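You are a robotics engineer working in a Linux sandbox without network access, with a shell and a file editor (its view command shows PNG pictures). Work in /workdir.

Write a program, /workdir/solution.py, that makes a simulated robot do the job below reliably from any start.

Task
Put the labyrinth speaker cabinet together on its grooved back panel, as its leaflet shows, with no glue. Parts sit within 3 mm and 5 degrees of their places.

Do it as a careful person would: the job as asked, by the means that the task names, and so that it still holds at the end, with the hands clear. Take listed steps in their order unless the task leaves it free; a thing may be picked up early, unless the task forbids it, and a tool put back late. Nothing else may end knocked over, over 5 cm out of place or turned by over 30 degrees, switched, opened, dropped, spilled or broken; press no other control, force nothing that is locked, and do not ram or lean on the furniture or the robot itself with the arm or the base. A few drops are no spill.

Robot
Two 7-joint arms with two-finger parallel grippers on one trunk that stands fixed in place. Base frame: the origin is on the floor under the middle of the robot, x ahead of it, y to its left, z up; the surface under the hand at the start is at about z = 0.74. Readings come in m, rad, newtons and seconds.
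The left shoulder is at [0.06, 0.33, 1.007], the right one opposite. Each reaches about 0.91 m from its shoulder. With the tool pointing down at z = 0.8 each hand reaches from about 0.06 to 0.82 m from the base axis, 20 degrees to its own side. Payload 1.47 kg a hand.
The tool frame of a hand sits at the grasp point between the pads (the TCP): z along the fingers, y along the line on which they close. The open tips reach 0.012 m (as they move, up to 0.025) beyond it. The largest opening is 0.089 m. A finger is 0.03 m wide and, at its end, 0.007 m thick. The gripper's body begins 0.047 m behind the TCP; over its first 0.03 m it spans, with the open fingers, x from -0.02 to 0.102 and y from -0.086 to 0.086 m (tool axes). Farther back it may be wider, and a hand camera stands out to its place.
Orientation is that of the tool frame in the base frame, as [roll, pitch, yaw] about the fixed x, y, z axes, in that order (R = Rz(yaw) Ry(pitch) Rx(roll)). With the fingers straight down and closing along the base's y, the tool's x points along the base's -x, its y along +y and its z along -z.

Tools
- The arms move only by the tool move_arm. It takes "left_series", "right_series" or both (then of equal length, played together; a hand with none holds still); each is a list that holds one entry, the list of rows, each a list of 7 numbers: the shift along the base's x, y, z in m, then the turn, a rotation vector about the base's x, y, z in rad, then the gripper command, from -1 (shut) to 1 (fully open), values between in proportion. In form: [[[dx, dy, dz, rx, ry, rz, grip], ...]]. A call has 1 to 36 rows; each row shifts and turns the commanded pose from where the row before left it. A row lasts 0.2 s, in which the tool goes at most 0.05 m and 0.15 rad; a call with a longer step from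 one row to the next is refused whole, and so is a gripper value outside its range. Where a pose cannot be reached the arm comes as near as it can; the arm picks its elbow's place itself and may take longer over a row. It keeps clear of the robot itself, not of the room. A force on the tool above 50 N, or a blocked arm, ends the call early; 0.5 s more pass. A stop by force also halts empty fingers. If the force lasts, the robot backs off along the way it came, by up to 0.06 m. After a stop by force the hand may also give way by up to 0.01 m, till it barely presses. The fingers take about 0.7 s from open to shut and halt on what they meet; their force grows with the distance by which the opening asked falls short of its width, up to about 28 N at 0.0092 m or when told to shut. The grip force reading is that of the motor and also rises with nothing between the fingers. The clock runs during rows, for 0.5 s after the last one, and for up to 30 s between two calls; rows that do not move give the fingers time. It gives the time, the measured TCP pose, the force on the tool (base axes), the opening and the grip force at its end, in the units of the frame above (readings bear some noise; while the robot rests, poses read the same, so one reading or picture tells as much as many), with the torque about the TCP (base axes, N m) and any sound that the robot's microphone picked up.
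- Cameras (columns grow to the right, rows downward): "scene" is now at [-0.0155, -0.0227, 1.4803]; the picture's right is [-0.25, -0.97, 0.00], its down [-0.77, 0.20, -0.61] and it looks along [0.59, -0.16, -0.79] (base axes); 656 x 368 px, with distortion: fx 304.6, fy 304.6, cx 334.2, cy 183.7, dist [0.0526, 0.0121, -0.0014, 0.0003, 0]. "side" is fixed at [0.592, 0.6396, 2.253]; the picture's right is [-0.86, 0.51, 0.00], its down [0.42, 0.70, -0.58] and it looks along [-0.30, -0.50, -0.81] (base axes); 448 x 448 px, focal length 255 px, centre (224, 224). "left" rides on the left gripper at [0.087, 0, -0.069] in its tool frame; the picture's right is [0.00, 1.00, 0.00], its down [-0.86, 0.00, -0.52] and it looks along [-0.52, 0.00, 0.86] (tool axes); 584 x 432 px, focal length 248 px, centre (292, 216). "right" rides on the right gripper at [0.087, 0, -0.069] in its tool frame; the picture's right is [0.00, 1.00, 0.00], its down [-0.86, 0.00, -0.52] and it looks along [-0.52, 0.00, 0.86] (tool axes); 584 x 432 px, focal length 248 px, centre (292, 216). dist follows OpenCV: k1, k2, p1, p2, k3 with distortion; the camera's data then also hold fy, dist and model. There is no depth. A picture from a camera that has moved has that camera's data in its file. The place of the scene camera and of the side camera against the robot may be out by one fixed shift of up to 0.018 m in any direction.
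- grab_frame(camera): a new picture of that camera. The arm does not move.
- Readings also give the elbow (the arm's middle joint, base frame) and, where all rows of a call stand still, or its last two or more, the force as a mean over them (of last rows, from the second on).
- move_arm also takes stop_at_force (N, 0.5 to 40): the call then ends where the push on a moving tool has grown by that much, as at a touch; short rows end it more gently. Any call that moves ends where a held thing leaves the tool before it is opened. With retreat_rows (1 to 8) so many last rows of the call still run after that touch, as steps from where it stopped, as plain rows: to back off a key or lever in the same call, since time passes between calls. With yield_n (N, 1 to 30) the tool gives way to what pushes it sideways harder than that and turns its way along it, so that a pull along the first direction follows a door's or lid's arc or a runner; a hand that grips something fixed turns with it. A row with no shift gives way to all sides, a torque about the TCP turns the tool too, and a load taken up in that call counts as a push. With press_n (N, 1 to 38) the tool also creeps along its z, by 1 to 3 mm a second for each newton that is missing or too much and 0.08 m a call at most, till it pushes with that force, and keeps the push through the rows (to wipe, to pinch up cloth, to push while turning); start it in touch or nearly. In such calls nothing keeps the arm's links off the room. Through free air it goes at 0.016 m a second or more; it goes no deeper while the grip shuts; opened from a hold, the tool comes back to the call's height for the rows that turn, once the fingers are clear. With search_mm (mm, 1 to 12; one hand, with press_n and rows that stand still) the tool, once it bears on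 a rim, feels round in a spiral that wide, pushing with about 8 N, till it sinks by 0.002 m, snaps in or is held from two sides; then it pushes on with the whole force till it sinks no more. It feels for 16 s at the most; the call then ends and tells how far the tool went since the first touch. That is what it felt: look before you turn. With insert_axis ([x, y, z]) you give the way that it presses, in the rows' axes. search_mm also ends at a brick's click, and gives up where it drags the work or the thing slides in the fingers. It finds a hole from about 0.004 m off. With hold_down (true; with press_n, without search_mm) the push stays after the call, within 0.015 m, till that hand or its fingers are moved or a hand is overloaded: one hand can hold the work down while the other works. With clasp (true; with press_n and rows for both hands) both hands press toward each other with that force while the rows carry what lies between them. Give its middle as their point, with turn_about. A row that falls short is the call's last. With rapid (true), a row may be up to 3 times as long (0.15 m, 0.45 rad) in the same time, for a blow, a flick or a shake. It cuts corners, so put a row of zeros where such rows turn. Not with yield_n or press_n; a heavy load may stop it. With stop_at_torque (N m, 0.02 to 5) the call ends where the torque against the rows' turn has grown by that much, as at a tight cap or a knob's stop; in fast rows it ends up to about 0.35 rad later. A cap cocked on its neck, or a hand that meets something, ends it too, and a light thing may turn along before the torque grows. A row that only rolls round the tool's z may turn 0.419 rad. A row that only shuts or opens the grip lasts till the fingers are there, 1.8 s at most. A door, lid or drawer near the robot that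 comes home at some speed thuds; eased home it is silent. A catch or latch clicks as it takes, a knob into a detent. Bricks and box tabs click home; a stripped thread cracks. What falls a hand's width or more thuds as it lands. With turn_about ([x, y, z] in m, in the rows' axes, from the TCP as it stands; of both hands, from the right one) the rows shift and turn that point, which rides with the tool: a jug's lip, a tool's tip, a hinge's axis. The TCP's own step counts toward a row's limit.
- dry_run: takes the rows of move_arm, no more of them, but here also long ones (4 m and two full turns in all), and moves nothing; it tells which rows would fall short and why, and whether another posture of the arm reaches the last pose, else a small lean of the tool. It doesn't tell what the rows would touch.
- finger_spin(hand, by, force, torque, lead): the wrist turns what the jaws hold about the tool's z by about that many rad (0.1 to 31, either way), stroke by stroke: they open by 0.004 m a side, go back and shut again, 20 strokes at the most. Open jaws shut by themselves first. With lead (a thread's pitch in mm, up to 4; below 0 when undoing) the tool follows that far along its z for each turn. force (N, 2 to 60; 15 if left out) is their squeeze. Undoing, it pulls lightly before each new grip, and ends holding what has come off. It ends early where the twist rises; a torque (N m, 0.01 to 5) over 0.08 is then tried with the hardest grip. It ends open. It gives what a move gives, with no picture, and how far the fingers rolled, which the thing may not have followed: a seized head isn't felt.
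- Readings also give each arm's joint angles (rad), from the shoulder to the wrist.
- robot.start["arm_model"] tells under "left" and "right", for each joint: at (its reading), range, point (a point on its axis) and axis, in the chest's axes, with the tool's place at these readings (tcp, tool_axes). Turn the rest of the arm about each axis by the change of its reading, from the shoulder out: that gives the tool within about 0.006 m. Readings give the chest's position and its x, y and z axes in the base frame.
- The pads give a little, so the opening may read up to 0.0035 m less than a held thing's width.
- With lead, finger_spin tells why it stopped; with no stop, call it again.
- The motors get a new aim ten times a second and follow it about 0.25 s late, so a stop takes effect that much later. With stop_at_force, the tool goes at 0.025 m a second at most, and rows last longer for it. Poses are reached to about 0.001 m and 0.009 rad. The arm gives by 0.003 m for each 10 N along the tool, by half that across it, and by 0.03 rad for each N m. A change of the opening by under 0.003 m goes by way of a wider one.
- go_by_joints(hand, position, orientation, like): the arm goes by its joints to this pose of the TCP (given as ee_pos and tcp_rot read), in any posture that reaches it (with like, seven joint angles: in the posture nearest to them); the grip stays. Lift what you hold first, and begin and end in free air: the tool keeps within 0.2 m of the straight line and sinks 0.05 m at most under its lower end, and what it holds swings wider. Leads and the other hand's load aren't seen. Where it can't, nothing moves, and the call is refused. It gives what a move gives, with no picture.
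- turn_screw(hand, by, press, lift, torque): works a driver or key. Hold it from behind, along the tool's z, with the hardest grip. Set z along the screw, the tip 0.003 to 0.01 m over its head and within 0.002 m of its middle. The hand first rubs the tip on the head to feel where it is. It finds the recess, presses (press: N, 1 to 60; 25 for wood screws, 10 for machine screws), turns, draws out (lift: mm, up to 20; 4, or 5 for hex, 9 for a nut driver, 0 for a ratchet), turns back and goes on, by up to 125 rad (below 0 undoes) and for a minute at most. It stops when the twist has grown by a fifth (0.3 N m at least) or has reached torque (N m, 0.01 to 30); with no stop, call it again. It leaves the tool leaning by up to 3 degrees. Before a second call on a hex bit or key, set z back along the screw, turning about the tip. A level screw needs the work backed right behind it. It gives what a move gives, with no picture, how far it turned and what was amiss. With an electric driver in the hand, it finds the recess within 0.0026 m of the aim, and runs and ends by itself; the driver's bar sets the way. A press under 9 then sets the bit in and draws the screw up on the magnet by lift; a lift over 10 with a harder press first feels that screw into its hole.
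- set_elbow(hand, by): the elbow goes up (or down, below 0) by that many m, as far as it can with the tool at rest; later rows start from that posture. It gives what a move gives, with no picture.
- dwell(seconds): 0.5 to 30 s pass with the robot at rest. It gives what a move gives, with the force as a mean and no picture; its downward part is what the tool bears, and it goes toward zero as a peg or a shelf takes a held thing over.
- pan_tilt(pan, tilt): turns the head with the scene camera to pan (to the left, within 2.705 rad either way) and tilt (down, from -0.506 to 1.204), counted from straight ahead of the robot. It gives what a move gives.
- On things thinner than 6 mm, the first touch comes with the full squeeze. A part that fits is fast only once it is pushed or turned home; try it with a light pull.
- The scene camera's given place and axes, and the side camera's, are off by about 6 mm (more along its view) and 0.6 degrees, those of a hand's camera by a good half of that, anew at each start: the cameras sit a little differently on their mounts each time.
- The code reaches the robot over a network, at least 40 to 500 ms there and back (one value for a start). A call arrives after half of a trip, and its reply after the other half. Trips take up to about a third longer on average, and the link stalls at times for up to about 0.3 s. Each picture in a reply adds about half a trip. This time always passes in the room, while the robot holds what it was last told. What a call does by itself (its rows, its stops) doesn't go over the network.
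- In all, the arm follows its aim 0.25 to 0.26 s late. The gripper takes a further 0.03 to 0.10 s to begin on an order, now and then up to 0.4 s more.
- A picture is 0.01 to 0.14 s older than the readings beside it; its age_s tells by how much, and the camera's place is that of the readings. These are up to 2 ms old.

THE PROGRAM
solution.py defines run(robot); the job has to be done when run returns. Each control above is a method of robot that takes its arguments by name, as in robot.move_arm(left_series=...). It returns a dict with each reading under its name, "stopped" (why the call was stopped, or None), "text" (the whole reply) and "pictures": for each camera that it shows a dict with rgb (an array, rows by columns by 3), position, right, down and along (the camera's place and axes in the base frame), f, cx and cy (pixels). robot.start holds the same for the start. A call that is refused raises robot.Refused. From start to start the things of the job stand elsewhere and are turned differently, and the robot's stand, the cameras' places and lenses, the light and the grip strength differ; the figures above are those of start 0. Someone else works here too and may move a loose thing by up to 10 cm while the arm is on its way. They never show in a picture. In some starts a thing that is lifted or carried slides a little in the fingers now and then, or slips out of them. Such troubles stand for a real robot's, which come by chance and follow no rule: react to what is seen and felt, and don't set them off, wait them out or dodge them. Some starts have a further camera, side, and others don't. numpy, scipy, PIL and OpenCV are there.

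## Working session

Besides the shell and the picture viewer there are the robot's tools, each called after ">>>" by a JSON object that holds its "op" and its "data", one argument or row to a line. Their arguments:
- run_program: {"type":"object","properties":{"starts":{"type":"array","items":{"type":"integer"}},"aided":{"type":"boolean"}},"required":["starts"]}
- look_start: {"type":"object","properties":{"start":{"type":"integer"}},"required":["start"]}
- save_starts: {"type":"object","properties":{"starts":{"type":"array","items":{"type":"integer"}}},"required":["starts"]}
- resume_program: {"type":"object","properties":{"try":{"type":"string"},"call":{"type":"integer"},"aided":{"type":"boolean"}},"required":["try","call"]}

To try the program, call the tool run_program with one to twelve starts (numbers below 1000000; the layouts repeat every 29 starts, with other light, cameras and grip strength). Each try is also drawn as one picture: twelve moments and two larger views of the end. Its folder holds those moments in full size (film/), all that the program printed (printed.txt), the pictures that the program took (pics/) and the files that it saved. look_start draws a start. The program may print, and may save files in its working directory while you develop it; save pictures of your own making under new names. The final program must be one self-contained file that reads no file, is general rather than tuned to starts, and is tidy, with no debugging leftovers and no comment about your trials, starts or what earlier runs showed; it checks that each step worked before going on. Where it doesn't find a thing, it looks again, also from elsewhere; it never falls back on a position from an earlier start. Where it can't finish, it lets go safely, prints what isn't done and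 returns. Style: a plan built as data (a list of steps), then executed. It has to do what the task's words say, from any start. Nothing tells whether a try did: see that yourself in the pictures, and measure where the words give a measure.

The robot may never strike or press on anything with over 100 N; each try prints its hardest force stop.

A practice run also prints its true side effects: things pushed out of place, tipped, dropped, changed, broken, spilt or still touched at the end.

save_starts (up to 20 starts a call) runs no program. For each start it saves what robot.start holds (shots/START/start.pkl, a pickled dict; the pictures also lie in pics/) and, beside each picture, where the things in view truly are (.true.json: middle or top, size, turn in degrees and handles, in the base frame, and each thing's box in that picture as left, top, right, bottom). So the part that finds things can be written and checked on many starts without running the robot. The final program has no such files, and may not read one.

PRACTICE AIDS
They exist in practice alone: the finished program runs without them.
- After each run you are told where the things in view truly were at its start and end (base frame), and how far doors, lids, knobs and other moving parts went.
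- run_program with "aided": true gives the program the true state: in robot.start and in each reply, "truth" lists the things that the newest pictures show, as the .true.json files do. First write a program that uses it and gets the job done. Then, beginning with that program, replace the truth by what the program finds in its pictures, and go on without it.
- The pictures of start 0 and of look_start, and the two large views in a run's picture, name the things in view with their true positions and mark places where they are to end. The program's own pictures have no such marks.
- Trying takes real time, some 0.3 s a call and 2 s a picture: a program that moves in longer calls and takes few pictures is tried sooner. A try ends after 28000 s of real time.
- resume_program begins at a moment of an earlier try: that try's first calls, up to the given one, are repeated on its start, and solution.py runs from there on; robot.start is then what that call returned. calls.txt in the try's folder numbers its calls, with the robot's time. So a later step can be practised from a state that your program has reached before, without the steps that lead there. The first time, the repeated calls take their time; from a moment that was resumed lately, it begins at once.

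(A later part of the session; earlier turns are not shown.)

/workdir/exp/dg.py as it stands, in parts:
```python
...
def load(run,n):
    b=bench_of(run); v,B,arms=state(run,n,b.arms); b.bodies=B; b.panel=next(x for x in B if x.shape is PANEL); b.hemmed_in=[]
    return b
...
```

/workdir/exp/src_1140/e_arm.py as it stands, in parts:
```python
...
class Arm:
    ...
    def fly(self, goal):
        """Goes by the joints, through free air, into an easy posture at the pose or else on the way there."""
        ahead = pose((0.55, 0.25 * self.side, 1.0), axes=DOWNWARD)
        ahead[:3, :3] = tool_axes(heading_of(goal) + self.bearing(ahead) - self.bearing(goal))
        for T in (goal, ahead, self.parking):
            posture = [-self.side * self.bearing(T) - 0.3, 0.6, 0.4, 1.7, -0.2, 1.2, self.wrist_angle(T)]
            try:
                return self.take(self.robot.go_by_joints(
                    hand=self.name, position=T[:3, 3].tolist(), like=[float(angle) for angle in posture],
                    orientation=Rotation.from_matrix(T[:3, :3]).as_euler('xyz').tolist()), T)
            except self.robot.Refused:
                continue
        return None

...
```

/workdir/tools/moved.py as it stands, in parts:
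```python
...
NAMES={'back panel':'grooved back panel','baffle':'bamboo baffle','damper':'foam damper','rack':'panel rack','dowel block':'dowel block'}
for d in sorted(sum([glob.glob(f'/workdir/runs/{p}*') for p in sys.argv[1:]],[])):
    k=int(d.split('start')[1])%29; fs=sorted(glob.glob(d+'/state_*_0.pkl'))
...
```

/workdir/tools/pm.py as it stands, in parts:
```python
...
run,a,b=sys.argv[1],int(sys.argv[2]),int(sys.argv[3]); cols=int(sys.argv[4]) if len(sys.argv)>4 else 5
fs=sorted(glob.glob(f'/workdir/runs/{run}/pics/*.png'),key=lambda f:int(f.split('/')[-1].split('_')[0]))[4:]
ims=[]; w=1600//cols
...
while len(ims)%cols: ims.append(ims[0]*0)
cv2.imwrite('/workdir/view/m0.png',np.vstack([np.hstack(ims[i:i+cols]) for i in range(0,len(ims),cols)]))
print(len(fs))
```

>>> {"op": "run_program", "data": {
  "starts": [342,343,344,345,346,347,348,364]
}}

```text
start 342: the program ran to its end; ended at 1082 s after 603 calls; force stops 0; side effects: none; picture: runs/055_start342/film.png
truly, at the start (base frame, m): grooved back panel middle [0.53, -0.081, 0.747], turned -53.0 degrees; long wall middle [0.684, 0.228, 0.778], turned -98.0 degrees; long wall middle [0.645, 0.234, 0.778], turned -98.0 degrees; short wall middle [0.605, 0.24, 0.778], turned -98.0 degrees; short wall middle [0.565, 0.246, 0.778], turned -98.0 degrees; walnut divider middle [0.526, 0.251, 0.778], turned -98.0 degrees; walnut divider middle [0.486, 0.257, 0.778], turned -98.0 degrees; walnut divider middle [0.447, 0.263, 0.778], turned -98.0 degrees; foam damper middle [0.731, -0.024, 0.763], turned 110.0 degrees; foam damper middle [0.466, 0.109, 0.763], turned -49.0 degrees; short dowel middle [0.713, -0.249, 0.764], turned -91.0 degrees; short dowel middle [0.712, -0.285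, 0.764], turned -91.0 degrees; short dowel middle [0.712, -0.321, 0.764], turned -91.0 degrees; short dowel middle [0.711, -0.357, 0.764], turned -91.0 degrees; bamboo baffle middle [0.526, -0.38, 0.774], turned -70.0 degrees; blue terminal pack middle [0.48, -0.705, 0.75], turned -3.0 degrees
truly, at the end (base frame, m): grooved back panel middle [0.533, -0.083, 0.747], turned -53.0 degrees; long wall middle [0.588, -0.042, 0.779], turned 127.0 degrees; long wall middle [0.477, -0.124, 0.779], turned 127.0 degrees; short wall middle [0.598, -0.17, 0.779], turned -143.0 degrees; short wall middle [0.467, 0.004, 0.779], turned 37.0 degrees; walnut divider middle [0.555, -0.082, 0.779], turned -143.0 degrees; walnut divider middle [0.495, -0.064, 0.779], turned 37.0 degrees; foam damper middle [0.526, -0.073, 0.778], turned -53.0 degrees; short dowel middle [0.537, 0.026, 0.808], turned -158.0 degrees; short dowel middle [0.426, -0.056, 0.808], turned 127.0 degrees; bamboo baffle middle [0.532, -0.083, 0.815], turned -53.0 degrees; black banana plug middle [0.53, 0.605, 0.746], turned -90.0 degrees; blue banana plug middle [0.53, 0.565, 0.746], turned -90.0 degrees; black banana plug middle [0.53, 0.645, 0.746], turned -90.0 degrees; blue banana plug middle [0.53, 0.525, 0.746], turned -90.0 degrees; blue terminal pack middle [0.48, -0.705, 0.75], turned -3.0 degrees
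second damper: the damper does not come between the fingers
fourth dowel: the dowel has left the fingers
The cabinet is assembled.

start 343: the program ran to its end; ended at 1076 s after 663 calls; force stops 0; side effects: none; picture: runs/055_start343/film.png
truly, at the start (base frame, m): grooved back panel middle [0.585, -0.07, 0.747], turned -90.0 degrees; long wall middle [0.723, 0.237, 0.778], turned -90.0 degrees; long wall middle [0.683, 0.237, 0.778], turned -90.0 degrees; short wall middle [0.643, 0.237, 0.778], turned -90.0 degrees; short wall middle [0.603, 0.237, 0.778], turned -90.0 degrees; walnut divider middle [0.563, 0.237, 0.778], turned -90.0 degrees; walnut divider middle [0.523, 0.237, 0.778], turned -90.0 degrees; walnut divider middle [0.483, 0.237, 0.778], turned -90.0 degrees; foam damper middle [0.422, -0.108, 0.763], turned -50.0 degrees; foam damper middle [0.764, -0.055, 0.763], turned 48.0 degrees; short dowel middle [0.71, -0.234, 0.764], turned -92.0 degrees; short dowel middle [0.709, -0.27, 0.764], turned -92.0 degrees; bamboo baffle middle [0.51, -0.383, 0.774], turned -64.0 degrees; panel rack middle [0.603, 0.237, 0.75], turned -90.0 degrees; yellow capacitor middle [0.36, -0.705, 0.75], turned -6.0 degrees; blue terminal pack middle [0.48, -0.705, 0.75], turned -3.0 degrees
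truly, at the end (base frame, m): grooved back panel middle [0.584, -0.069, 0.747], turned -90.0 degrees; long wall middle [0.653, -0.069, 0.779], turned -90.0 degrees; long wall middle [0.515, -0.07, 0.779], turned 90.0 degrees; short wall middle [0.584, -0.178, 0.779], turned 0.0 degrees; short wall middle [0.583, 0.04, 0.779], turned -180.0 degrees; walnut divider middle [0.566, -0.132, 0.779], turned -180.0 degrees; walnut divider middle [0.603, -0.081, 0.779], turned -180.0 degrees; walnut divider middle [0.566, -0.031, 0.779], turned -180.0 degrees; foam damper middle [0.584, -0.056, 0.778], turned -90.0 degrees; foam damper middle [0.584, -0.107, 0.778], turned -89.0 degrees; bamboo baffle middle [0.583, -0.069, 0.815], turned -90.0 degrees; black banana plug middle [0.53, 0.605, 0.746], turned -90.0 degrees; blue banana plug middle [0.53, 0.565, 0.746], turned -90.0 degrees; black banana plug middle [0.53, 0.645, 0.746], turned -90.0 degrees; blue banana plug middle [0.53, 0.525, 0.746], turned -90.0 degrees; blue terminal pack middle [0.48, -0.705, 0.75], turned -3.0 degrees
baffle: the baffle does not sit in its place
The cabinet is assembled.

start 344: the program ran to its end; ended at 928 s after 541 calls; force stops 0; side effects: none; picture: runs/055_start344/film.png
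truly, at the start (base frame, m): grooved back panel middle [0.435, 0.094, 0.747], turned 6.0 degrees; long wall middle [0.732, 0.336, 0.778], turned -68.0 degrees; long wall middle [0.694, 0.321, 0.778], turned -68.0 degrees; short wall middle [0.657, 0.306, 0.778], turned -68.0 degrees; short wall middle [0.62, 0.292, 0.778], turned -68.0 degrees; walnut divider middle [0.583, 0.277, 0.778], turned -68.0 degrees; walnut divider middle [0.546, 0.262, 0.778], turned -68.0 degrees; walnut divider middle [0.508, 0.247, 0.778], turned -68.0 degrees; foam damper middle [0.861, 0.233, 0.763], turned -112.0 degrees; foam damper middle [0.723, -0.358, 0.763], turned 162.0 degrees; short dowel middle [0.71, -0.095, 0.764], turned -80.0 degrees; short dowel middle [0.716, -0.13, 0.764], turned -80.0 degrees; short dowel middle [0.722, -0.166, 0.764], turned -80.0 degrees; short dowel middle [0.728, -0.201, 0.764], turned -80.0 degrees; bamboo baffle middle [0.531, -0.308, 0.774], turned -116.0 degrees; panel rack middle [0.62, 0.292, 0.75], turned -68.0 degrees
truly, at the end (base frame, m): grooved back panel middle [0.432, 0.093, 0.747], turned 6.0 degrees; long wall middle [0.426, 0.161, 0.779], turned 6.0 degrees; long wall middle [0.439, 0.024, 0.779], turned -174.0 degrees; short wall middle [0.54, 0.103, 0.779], turned 96.0 degrees; short wall middle [0.324, 0.082, 0.779], turned -84.0 degrees; walnut divider middle [0.442, 0.112, 0.779], turned -84.0 degrees; walnut divider middle [0.396, 0.071, 0.779], turned -84.0 degrees; foam damper middle [0.47, 0.097, 0.778], turned -174.0 degrees; foam damper middle [0.42, 0.092, 0.778], turned -174.0 degrees; short dowel middle [0.523, 0.032, 0.808], turned -131.0 degrees; short dowel middle [0.51, 0.17, 0.808], turned -171.0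 degrees; bamboo baffle middle [0.432, 0.092, 0.815], turned 5.0 degrees; blue terminal pack middle [0.48, -0.655, 0.75], turned -3.0 degrees; blue banana plug middle [0.53, 0.615, 0.746], turned -90.0 degrees; blue banana plug middle [0.53, 0.575, 0.746], turned -90.0 degrees; black banana plug middle [0.53, 0.655, 0.746], turned -90.0 degrees
truly, parts that move: kit box inner wall turns from 90 (shut) to 0 (open) degrees: 0 at the start, 0 to 0 on the way, 0 at the end
The cabinet is assembled.

start 345: the program ran to its end; ended at 900 s after 526 calls; force stops 0; side effects: none; picture: runs/055_start345/film.png
truly, at the start (base frame, m): grooved back panel middle [0.47, -0.123, 0.747], turned 50.0 degrees; long wall middle [0.619, 0.139, 0.778], turned -119.0 degrees; long wall middle [0.584, 0.159, 0.778], turned -119.0 degrees; short wall middle [0.549, 0.178, 0.778], turned -119.0 degrees; short wall middle [0.515, 0.198, 0.778], turned -119.0 degrees; walnut divider middle [0.48, 0.217, 0.778], turned -119.0 degrees; walnut divider middle [0.445, 0.237, 0.778], turned -119.0 degrees; walnut divider middle [0.41, 0.257, 0.778], turned -119.0 degrees; foam damper middle [0.653, -0.016, 0.763], turned 168.0 degrees; foam damper middle [0.728, -0.138, 0.763], turned -125.0 degrees; short dowel middle [0.697, -0.231, 0.764], turned -77.0 degrees; short dowel middle [0.706, -0.266, 0.764], turned -77.0 degrees; short dowel middle [0.714, -0.301, 0.764], turned -77.0 degrees; short dowel middle [0.722, -0.336, 0.764], turned -77.0 degrees; bamboo baffle middle [0.474, -0.399, 0.774], turned -88.0 degrees; panel rack middle [0.515, 0.198, 0.75], turned -119.0 degrees
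truly, at the end (base frame, m): grooved back panel middle [0.474, -0.122, 0.747], turned 50.0 degrees; long wall middle [0.421, -0.077, 0.779], turned -130.0 degrees; long wall middle [0.527, -0.167, 0.779], turned -130.0 degrees; short wall middle [0.544, -0.039, 0.779], turned 140.0 degrees; short wall middle [0.405, -0.206, 0.779], turned 140.0 degrees; walnut divider middle [0.528, -0.086, 0.779], turned 140.0 degrees; walnut divider middle [0.468, -0.101, 0.779], turned 140.0 degrees; walnut divider middle [0.464, -0.163, 0.779], turned 140.0 degrees; foam damper middle [0.467, -0.132, 0.778], turned -130.0 degrees; foam damper middle [0.498, -0.094, 0.778], turned -130.0 degrees; bamboo baffle middle [0.474, -0.122, 0.815], turned 50.0 degrees; black banana plug middle [0.53, 0.595, 0.746], turned -90.0 degrees; black banana plug middle [0.53, 0.555, 0.746], turned -90.0 degrees; blue banana plug middle [0.53, 0.515, 0.746], turned -90.0 degrees; blue banana plug middle [0.53, 0.475, 0.746], turned -90.0 degrees; blue terminal pack middle [0.48, -0.755, 0.75], turned -3.0 degrees
The cabinet is assembled.

start 346: the program ran to its end; ended at 917 s after 559 calls; force stops 0; side effects: none; picture: runs/055_start346/film.png
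truly, at the start (base frame, m): grooved back panel middle [0.535, -0.13, 0.747], turned -15.0 degrees; long wall middle [0.642, 0.294, 0.778], turned -67.0 degrees; long wall middle [0.606, 0.278, 0.778], turned -67.0 degrees; short wall middle [0.569, 0.262, 0.778], turned -67.0 degrees; short wall middle [0.532, 0.246, 0.778], turned -67.0 degrees; walnut divider middle [0.495, 0.23, 0.778], turned -67.0 degrees; walnut divider middle [0.459, 0.215, 0.778], turned -67.0 degrees; walnut divider middle [0.422, 0.199, 0.778], turned -67.0 degrees; foam damper middle [0.895, 0.173, 0.763], turned -135.0 degrees; foam damper middle [0.452, 0.092, 0.763], turned -111.0 degrees; short dowel middle [0.732, -0.139, 0.764], turned -94.0 degrees; short dowel middle [0.729, -0.175, 0.764], turned -94.0 degrees; bamboo baffle middle [0.539, -0.333, 0.774], turned -113.0 degrees; panel rack middle [0.532, 0.246, 0.75], turned -67.0 degrees; green banana plug middle [0.53, 0.445, 0.746], turned -90.0 degrees; green lead middle [0.654, 0.465, 0.742]
truly, at the end (base frame, m): grooved back panel middle [0.535, -0.131, 0.747], turned -14.0 degrees; long wall middle [0.552, -0.064, 0.779], turned -14.0 degrees; long wall middle [0.517, -0.198, 0.779], turned -14.0 degrees; short wall middle [0.641, -0.159, 0.779], turned 76.0 degrees; short wall middle [0.429, -0.105, 0.779], turned -104.0 degrees; walnut divider middle [0.59, -0.165, 0.779], turned 76.0 degrees; walnut divider middle [0.551, -0.117, 0.779], turned -104.0 degrees; walnut divider middle [0.493, -0.14, 0.779], turned -104.0 degrees; foam damper middle [0.571, -0.141, 0.778], turned 166.0 degrees; foam damper middle [0.523, -0.128, 0.778], turned 166.0 degrees; bamboo baffle middle [0.535, -0.132, 0.815], turned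 -14.0 degrees; black banana plug middle [0.53, 0.605, 0.746], turned -90.0 degrees; blue banana plug middle [0.53, 0.565, 0.746], turned -90.0 degrees; black banana plug middle [0.53, 0.645, 0.746], turned -90.0 degrees; blue banana plug middle [0.53, 0.525, 0.746], turned -90.0 degrees; blue terminal pack middle [0.48, -0.705, 0.75], turned -3.0 degrees
The cabinet is assembled.

start 347: the program ran to its end; ended at 952 s after 526 calls; force stops 0; side effects: none; picture: runs/055_start347/film.png
truly, at the start (base frame, m): grooved back panel middle [0.507, -0.101, 0.747], turned 26.0 degrees; long wall middle [0.78, 0.248, 0.778], turned -89.0 degrees; long wall middle [0.74, 0.247, 0.778], turned -89.0 degrees; short wall middle [0.7, 0.246, 0.778], turned -89.0 degrees; short wall middle [0.66, 0.245, 0.778], turned -89.0 degrees; walnut divider middle [0.62, 0.244, 0.778], turned -89.0 degrees; walnut divider middle [0.58, 0.243, 0.778], turned -89.0 degrees; walnut divider middle [0.54, 0.242, 0.778], turned -89.0 degrees; foam damper middle [0.696, -0.012, 0.763], turned 172.0 degrees; foam damper middle [0.601, 0.151, 0.763], turned -79.0 degrees; short dowel middle [0.713, -0.195, 0.764], turned -91.0 degrees; short dowel middle [0.712, -0.231, 0.764], turned -91.0 degrees; short dowel middle [0.712, -0.267, 0.764], turned -91.0 degrees; short dowel middle [0.711, -0.303, 0.764], turned -91.0 degrees; bamboo baffle middle [0.532, -0.387, 0.774], turned -109.0 degrees; panel rest middle [0.533, -0.382, 0.754], turned -109.0 degrees
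truly, at the end (base frame, m): grooved back panel middle [0.506, -0.098, 0.747], turned 26.0 degrees; long wall middle [0.476, -0.037, 0.779], turned -154.0 degrees; long wall middle [0.537, -0.16, 0.779], turned 26.0 degrees; short wall middle [0.604, -0.05, 0.779], turned 116.0 degrees; short wall middle [0.409, -0.147, 0.779], turned 116.0 degrees; walnut divider middle [0.57, -0.087, 0.779], turned 116.0 degrees; walnut divider middle [0.509, -0.076, 0.779], turned 116.0 degrees; walnut divider middle [0.48, -0.132, 0.779], turned 116.0 degrees; foam damper middle [0.541, -0.082, 0.778], turned -154.0 degrees; foam damper middle [0.496, -0.104, 0.778], turned 26.0 degrees; bamboo baffle middle [0.507, -0.098, 0.815], turned 26.0 degrees; black banana plug middle [0.53, 0.605, 0.746], turned -90.0 degrees; blue banana plug middle [0.53, 0.565, 0.746], turned -90.0 degrees; black banana plug middle [0.53, 0.645, 0.746], turned -90.0 degrees; blue banana plug middle [0.53, 0.525, 0.746], turned -90.0 degrees; blue terminal pack middle [0.48, -0.705, 0.75], turned -3.0 degrees
The cabinet is assembled.

start 348: the program ran to its end; ended at 950 s after 552 calls; force stops 0; side effects: none; picture: runs/055_start348/film.png
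truly, at the start (base frame, m): grooved back panel middle [0.498, -0.093, 0.747], turned -26.0 degrees; long wall middle [0.781, 0.288, 0.778], turned -68.0 degrees; long wall middle [0.744, 0.274, 0.778], turned -68.0 degrees; short wall middle [0.706, 0.259, 0.778], turned -68.0 degrees; short wall middle [0.669, 0.244, 0.778], turned -68.0 degrees; walnut divider middle [0.632, 0.229, 0.778], turned -68.0 degrees; walnut divider middle [0.595, 0.215, 0.778], turned -68.0 degrees; walnut divider middle [0.558, 0.2, 0.778], turned -68.0 degrees; foam damper middle [0.735, 0.003, 0.763], turned 159.0 degrees; foam damper middle [0.514, 0.1, 0.763], turned -142.0 degrees; short dowel middle [0.756, -0.167, 0.764], turned -106.0 degrees; short dowel middle [0.746, -0.202, 0.764], turned -106.0 degrees; bamboo baffle middle [0.589, -0.308, 0.774], turned -84.0 degrees; panel rack middle [0.669, 0.244, 0.75], turned -68.0 degrees; green banana plug middle [0.53, 0.445, 0.746], turned -90.0 degrees; green lead middle [0.654, 0.465, 0.742]
truly, at the end (base frame, m): grooved back panel middle [0.495, -0.091, 0.747], turned -26.0 degrees; long wall middle [0.526, -0.029, 0.779], turned -26.0 degrees; long wall middle [0.464, -0.153, 0.779], turned -26.0 degrees; short wall middle [0.593, -0.139, 0.779], turned 64.0 degrees; short wall middle [0.397, -0.043, 0.779], turned -116.0 degrees; walnut divider middle [0.543, -0.135, 0.779], turned -116.0 degrees; walnut divider middle [0.514, -0.08, 0.779], turned -116.0 degrees; walnut divider middle [0.453, -0.091, 0.779], turned -116.0 degrees; foam damper middle [0.528, -0.108, 0.778], turned 154.0 degrees; foam damper middle [0.483, -0.085, 0.778], turned 154.0 degrees; bamboo baffle middle [0.494, -0.091, 0.815], turned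 -26.0 degrees; black banana plug middle [0.53, 0.605, 0.746], turned -90.0 degrees; blue banana plug middle [0.53, 0.565, 0.746], turned -90.0 degrees; black banana plug middle [0.53, 0.645, 0.746], turned -90.0 degrees; blue banana plug middle [0.53, 0.525, 0.746], turned -90.0 degrees; blue terminal pack middle [0.48, -0.705, 0.75], turned -3.0 degrees
truly, parts that move: kit box inner wall turns from 90 (shut) to 0 (open) degrees: 0 at the start, 0 to 0 on the way, 0 at the end
The cabinet is assembled.

start 364: the program ran to its end; ended at 1098 s after 601 calls; force stops 0; side effects: none; picture: runs/055_start364/film.png
truly, at the start (base frame, m): grooved back panel middle [0.493, 0.027, 0.747], turned 153.0 degrees; long wall middle [0.76, 0.382, 0.778], turned -66.0 degrees; long wall middle [0.723, 0.365, 0.778], turned -66.0 degrees; short wall middle [0.687, 0.349, 0.778], turned -66.0 degrees; short wall middle [0.65, 0.333, 0.778], turned -66.0 degrees; walnut divider middle [0.614, 0.316, 0.778], turned -66.0 degrees; walnut divider middle [0.577, 0.3, 0.778], turned -66.0 degrees; walnut divider middle [0.541, 0.284, 0.778], turned -66.0 degrees; foam damper middle [0.747, 0.101, 0.763], turned 170.0 degrees; foam damper middle [0.758, -0.017, 0.763], turned 9.0 degrees; short dowel middle [0.735, -0.14, 0.764], turned -91.0 degrees; short dowel middle [0.734, -0.176, 0.764], turned -91.0 degrees; short dowel middle [0.733, -0.212, 0.764], turned -91.0 degrees; short dowel middle [0.733, -0.248, 0.764], turned -91.0 degrees; bamboo baffle middle [0.483, -0.265, 0.774], turned -88.0 degrees; blue terminal pack middle [0.48, -0.605, 0.75], turned -3.0 degrees
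truly, at the end (base frame, m): grooved back panel middle [0.491, 0.03, 0.747], turned 152.0 degrees; long wall middle [0.459, -0.031, 0.779], turned 152.0 degrees; long wall middle [0.523, 0.091, 0.779], turned -28.0 degrees; short wall middle [0.395, 0.08, 0.779], turned 62.0 degrees; short wall middle [0.588, -0.021, 0.779], turned 62.0 degrees; walnut divider middle [0.445, 0.075, 0.779], turned -118.0 degrees; walnut divider middle [0.472, 0.019, 0.779], turned -118.0 degrees; walnut divider middle [0.534, 0.028, 0.779], turned -118.0 degrees; foam damper middle [0.504, 0.024, 0.778], turned 152.0 degrees; foam damper middle [0.459, 0.047, 0.778], turned -27.0 degrees; short dowel middle [0.448, 0.13, 0.808], turned 167.0 degrees; short dowel middle [0.598, 0.052, 0.808], turned -42.0 degrees; bamboo baffle middle [0.491, 0.03, 0.815], turned 152.0 degrees; blue terminal pack middle [0.48, -0.605, 0.75], turned -3.0 degrees; green banana plug middle [0.53, 0.585, 0.746], turned -90.0 degrees; blue banana plug middle [0.53, 0.625, 0.746], turned -90.0 degrees
truly, parts that move: kit box inner wall turns from 90 (shut) to 0 (open) degrees: 0 at the start, 0 to 0 on the way, 0 at the end
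first long wall: the long wall has left the fingers
The cabinet is assembled.
```

```bash
cd /workdir && cat > tools/fin.py <<'E'
"""fin.py prefix: for each run, the cabinet before the baffle and at the end"""
import sys, glob, json, cv2, numpy as np
tiles=[]
for run in sorted(sum([glob.glob(f'/workdir/runs/{p}*') for p in sys.argv[1:]],[])):
    fs=sorted(glob.glob(f'{run}/pics/*.png'),key=lambda f:int(f.split('/')[-1].split('_')[0]))
    blue=[]
    for f in fs[-22:]:
        im=cv2.imread(f).astype(int); z=json.load(open(f[:-3]+'json'))['position'][2]
        m=(im[...,0]>im[...,2]*1.6+10)[100:330,170:420]
        blue.append((m.sum()*(z>1.0),f))
    pre=[f for n,f in blue[:-3] if n>700]
    for f in (pre[-2] if len(pre)>1 else fs[-8], fs[-2]):
        im=cv2.resize(cv2.imread(f)[40:330,147:437],(400,400),interpolation=cv2.INTER_CUBIC)
        cv2.putText(im,f'{run[-3:]} {fs.index(f)-len(fs)}',(3,18),0,.6,(0,255,255),2); tiles.append(im)
while len(tiles)%4: tiles.append(tiles[0]*0)
cv2.imwrite('/workdir/view/m0.png',np.vstack([np.hstack(tiles[i:i+4]) for i in range(0,len(tiles),4)]))
E
python tools/fin.py 055
```

```text
(no output)
```

View /workdir/view/m0.png

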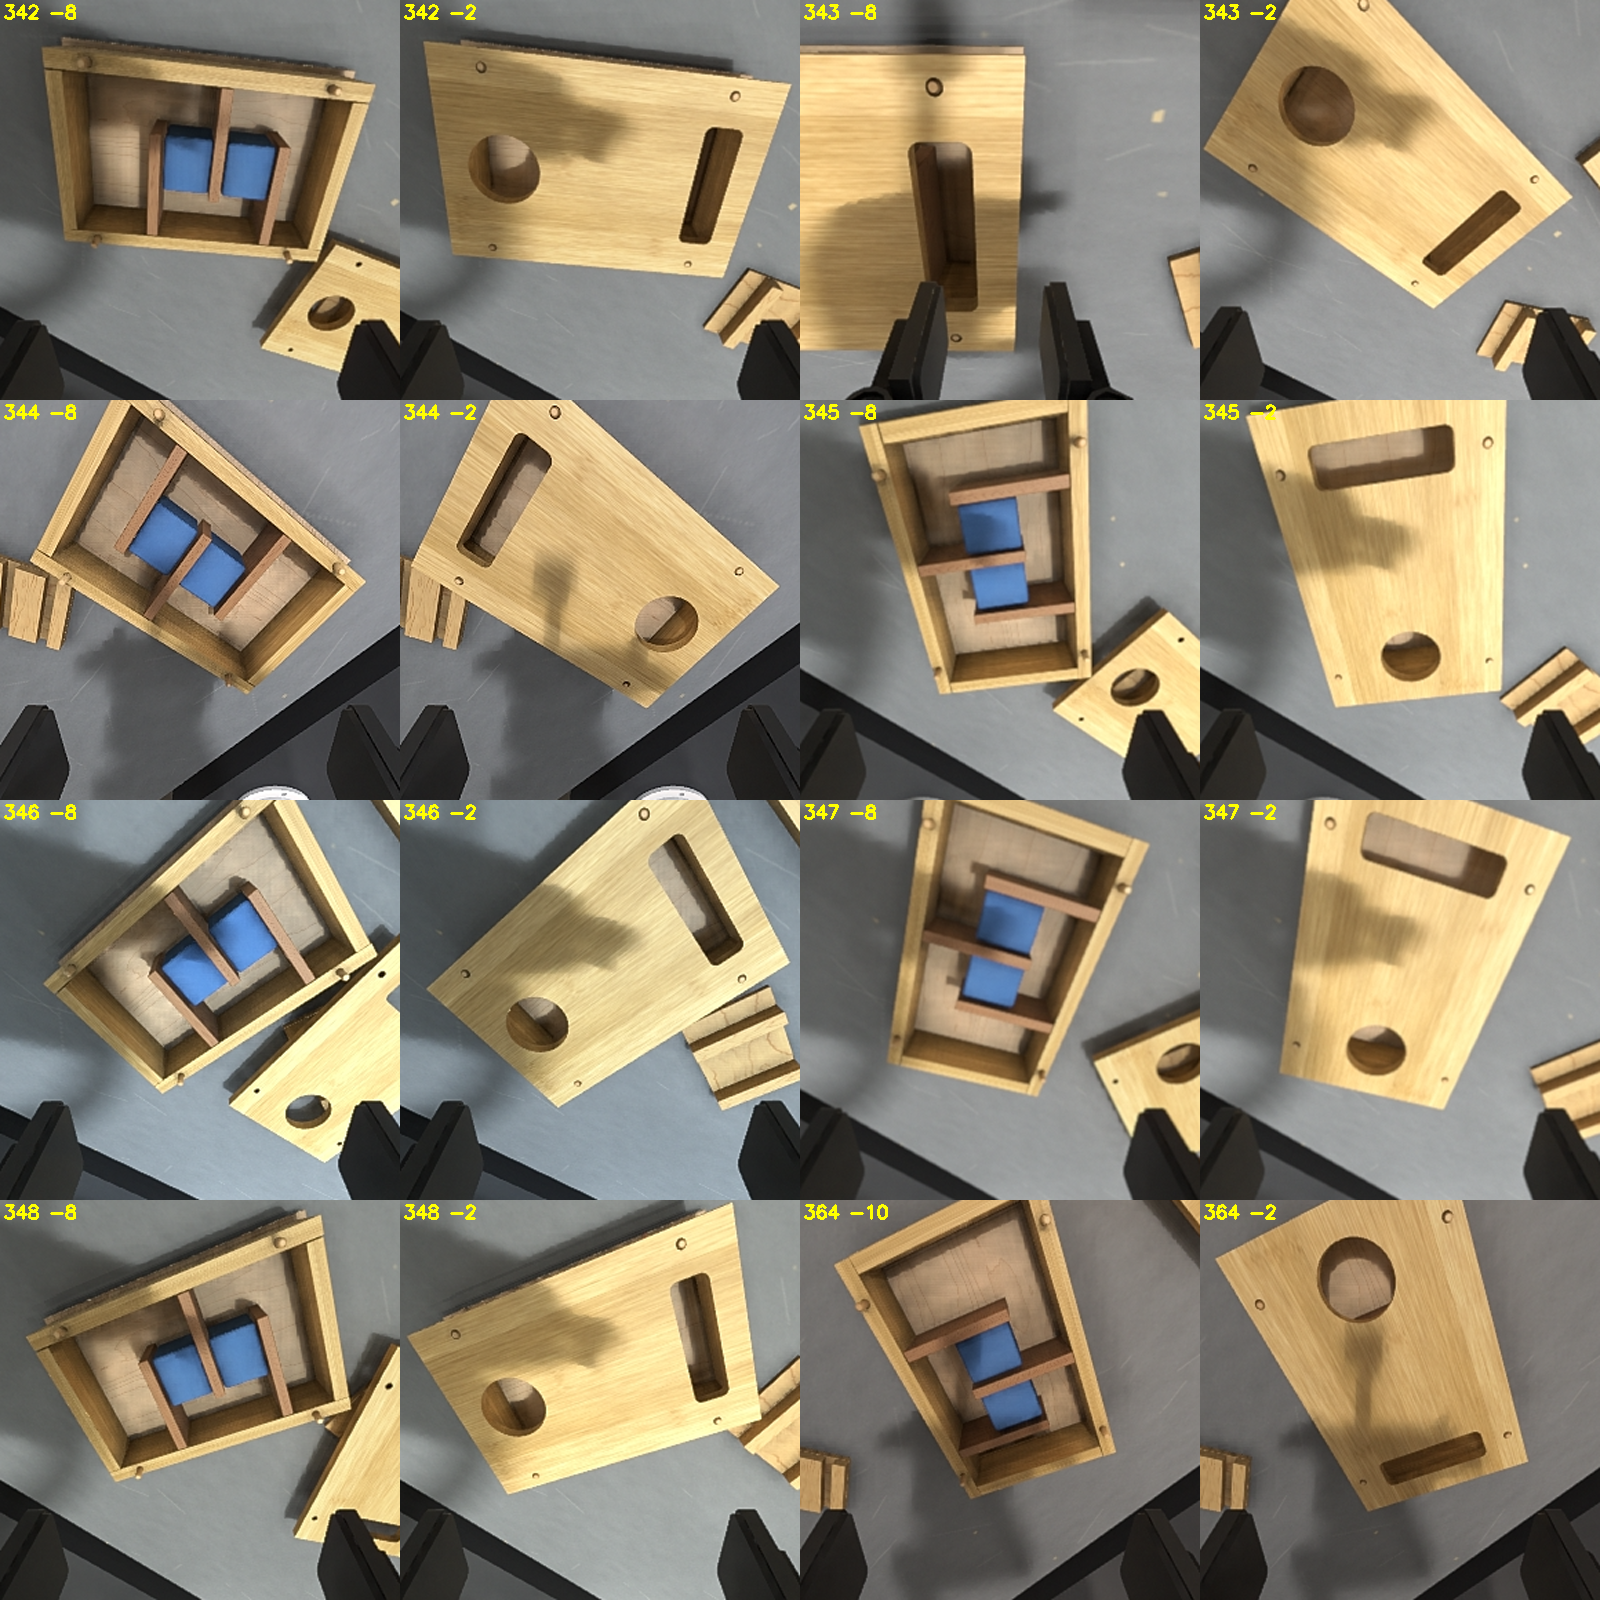

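```bash
cd /workdir && python - <<'E'
import glob,cv2,numpy as np
fs=sorted(glob.glob('runs/055_start343/pics/*.png'),key=lambda f:int(f.split('/')[-1].split('_')[0])); n=len(fs); ims=[]
for i in range(n-30,n):
    im=cv2.resize(cv2.imread(fs[i]),(266,197),interpolation=cv2.INTER_AREA); cv2.putText(im,f'{i-n}',(3,16),0,.5,(0,255,255),1); ims.append(im)
cv2.imwrite('view/m0.png',np.vstack([np.hstack(ims[i:i+6]) for i in range(0,30,6)]))
E
```

```text
(no output)
```

View /workdir/view/m0.png

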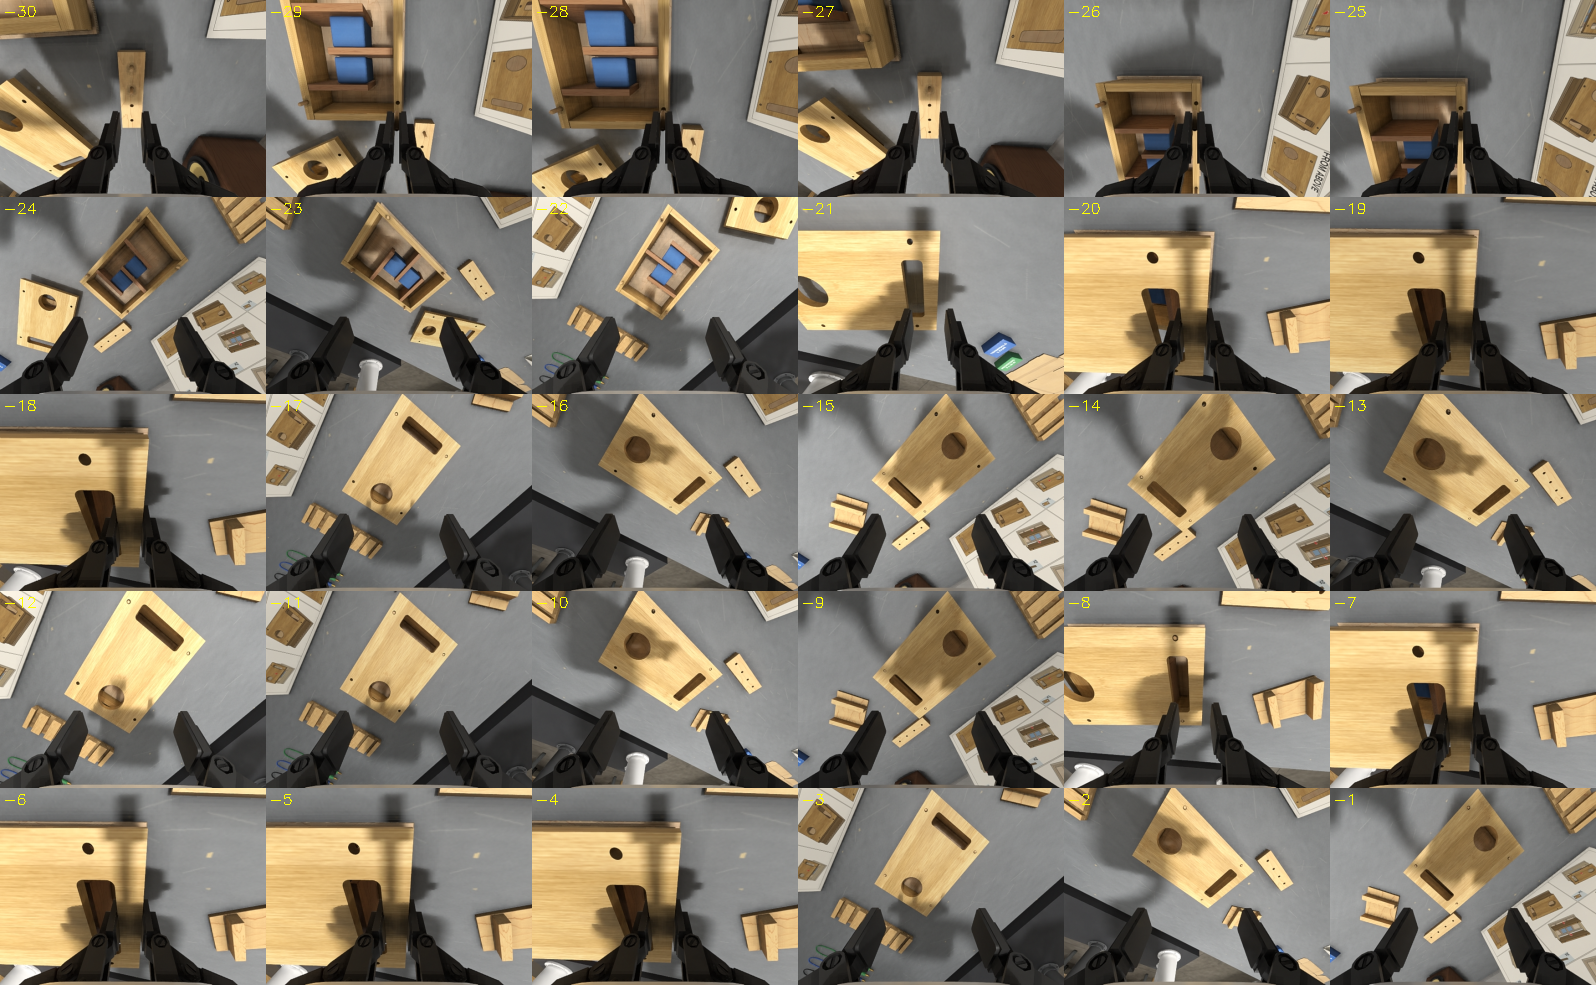

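```bash
cd /workdir && md5sum solution.py exp/clean_1140.py && wc -l solution.py && free -m
```

```text
57d23c5390e023fb09a371b16f9f6f1e  solution.py
57d23c5390e023fb09a371b16f9f6f1e  exp/clean_1140.py
2295 solution.py
               total        used        free      shared  buff/cache   available
Mem:            3987         386        3399          13         460        3601
Swap:              0           0           0
```

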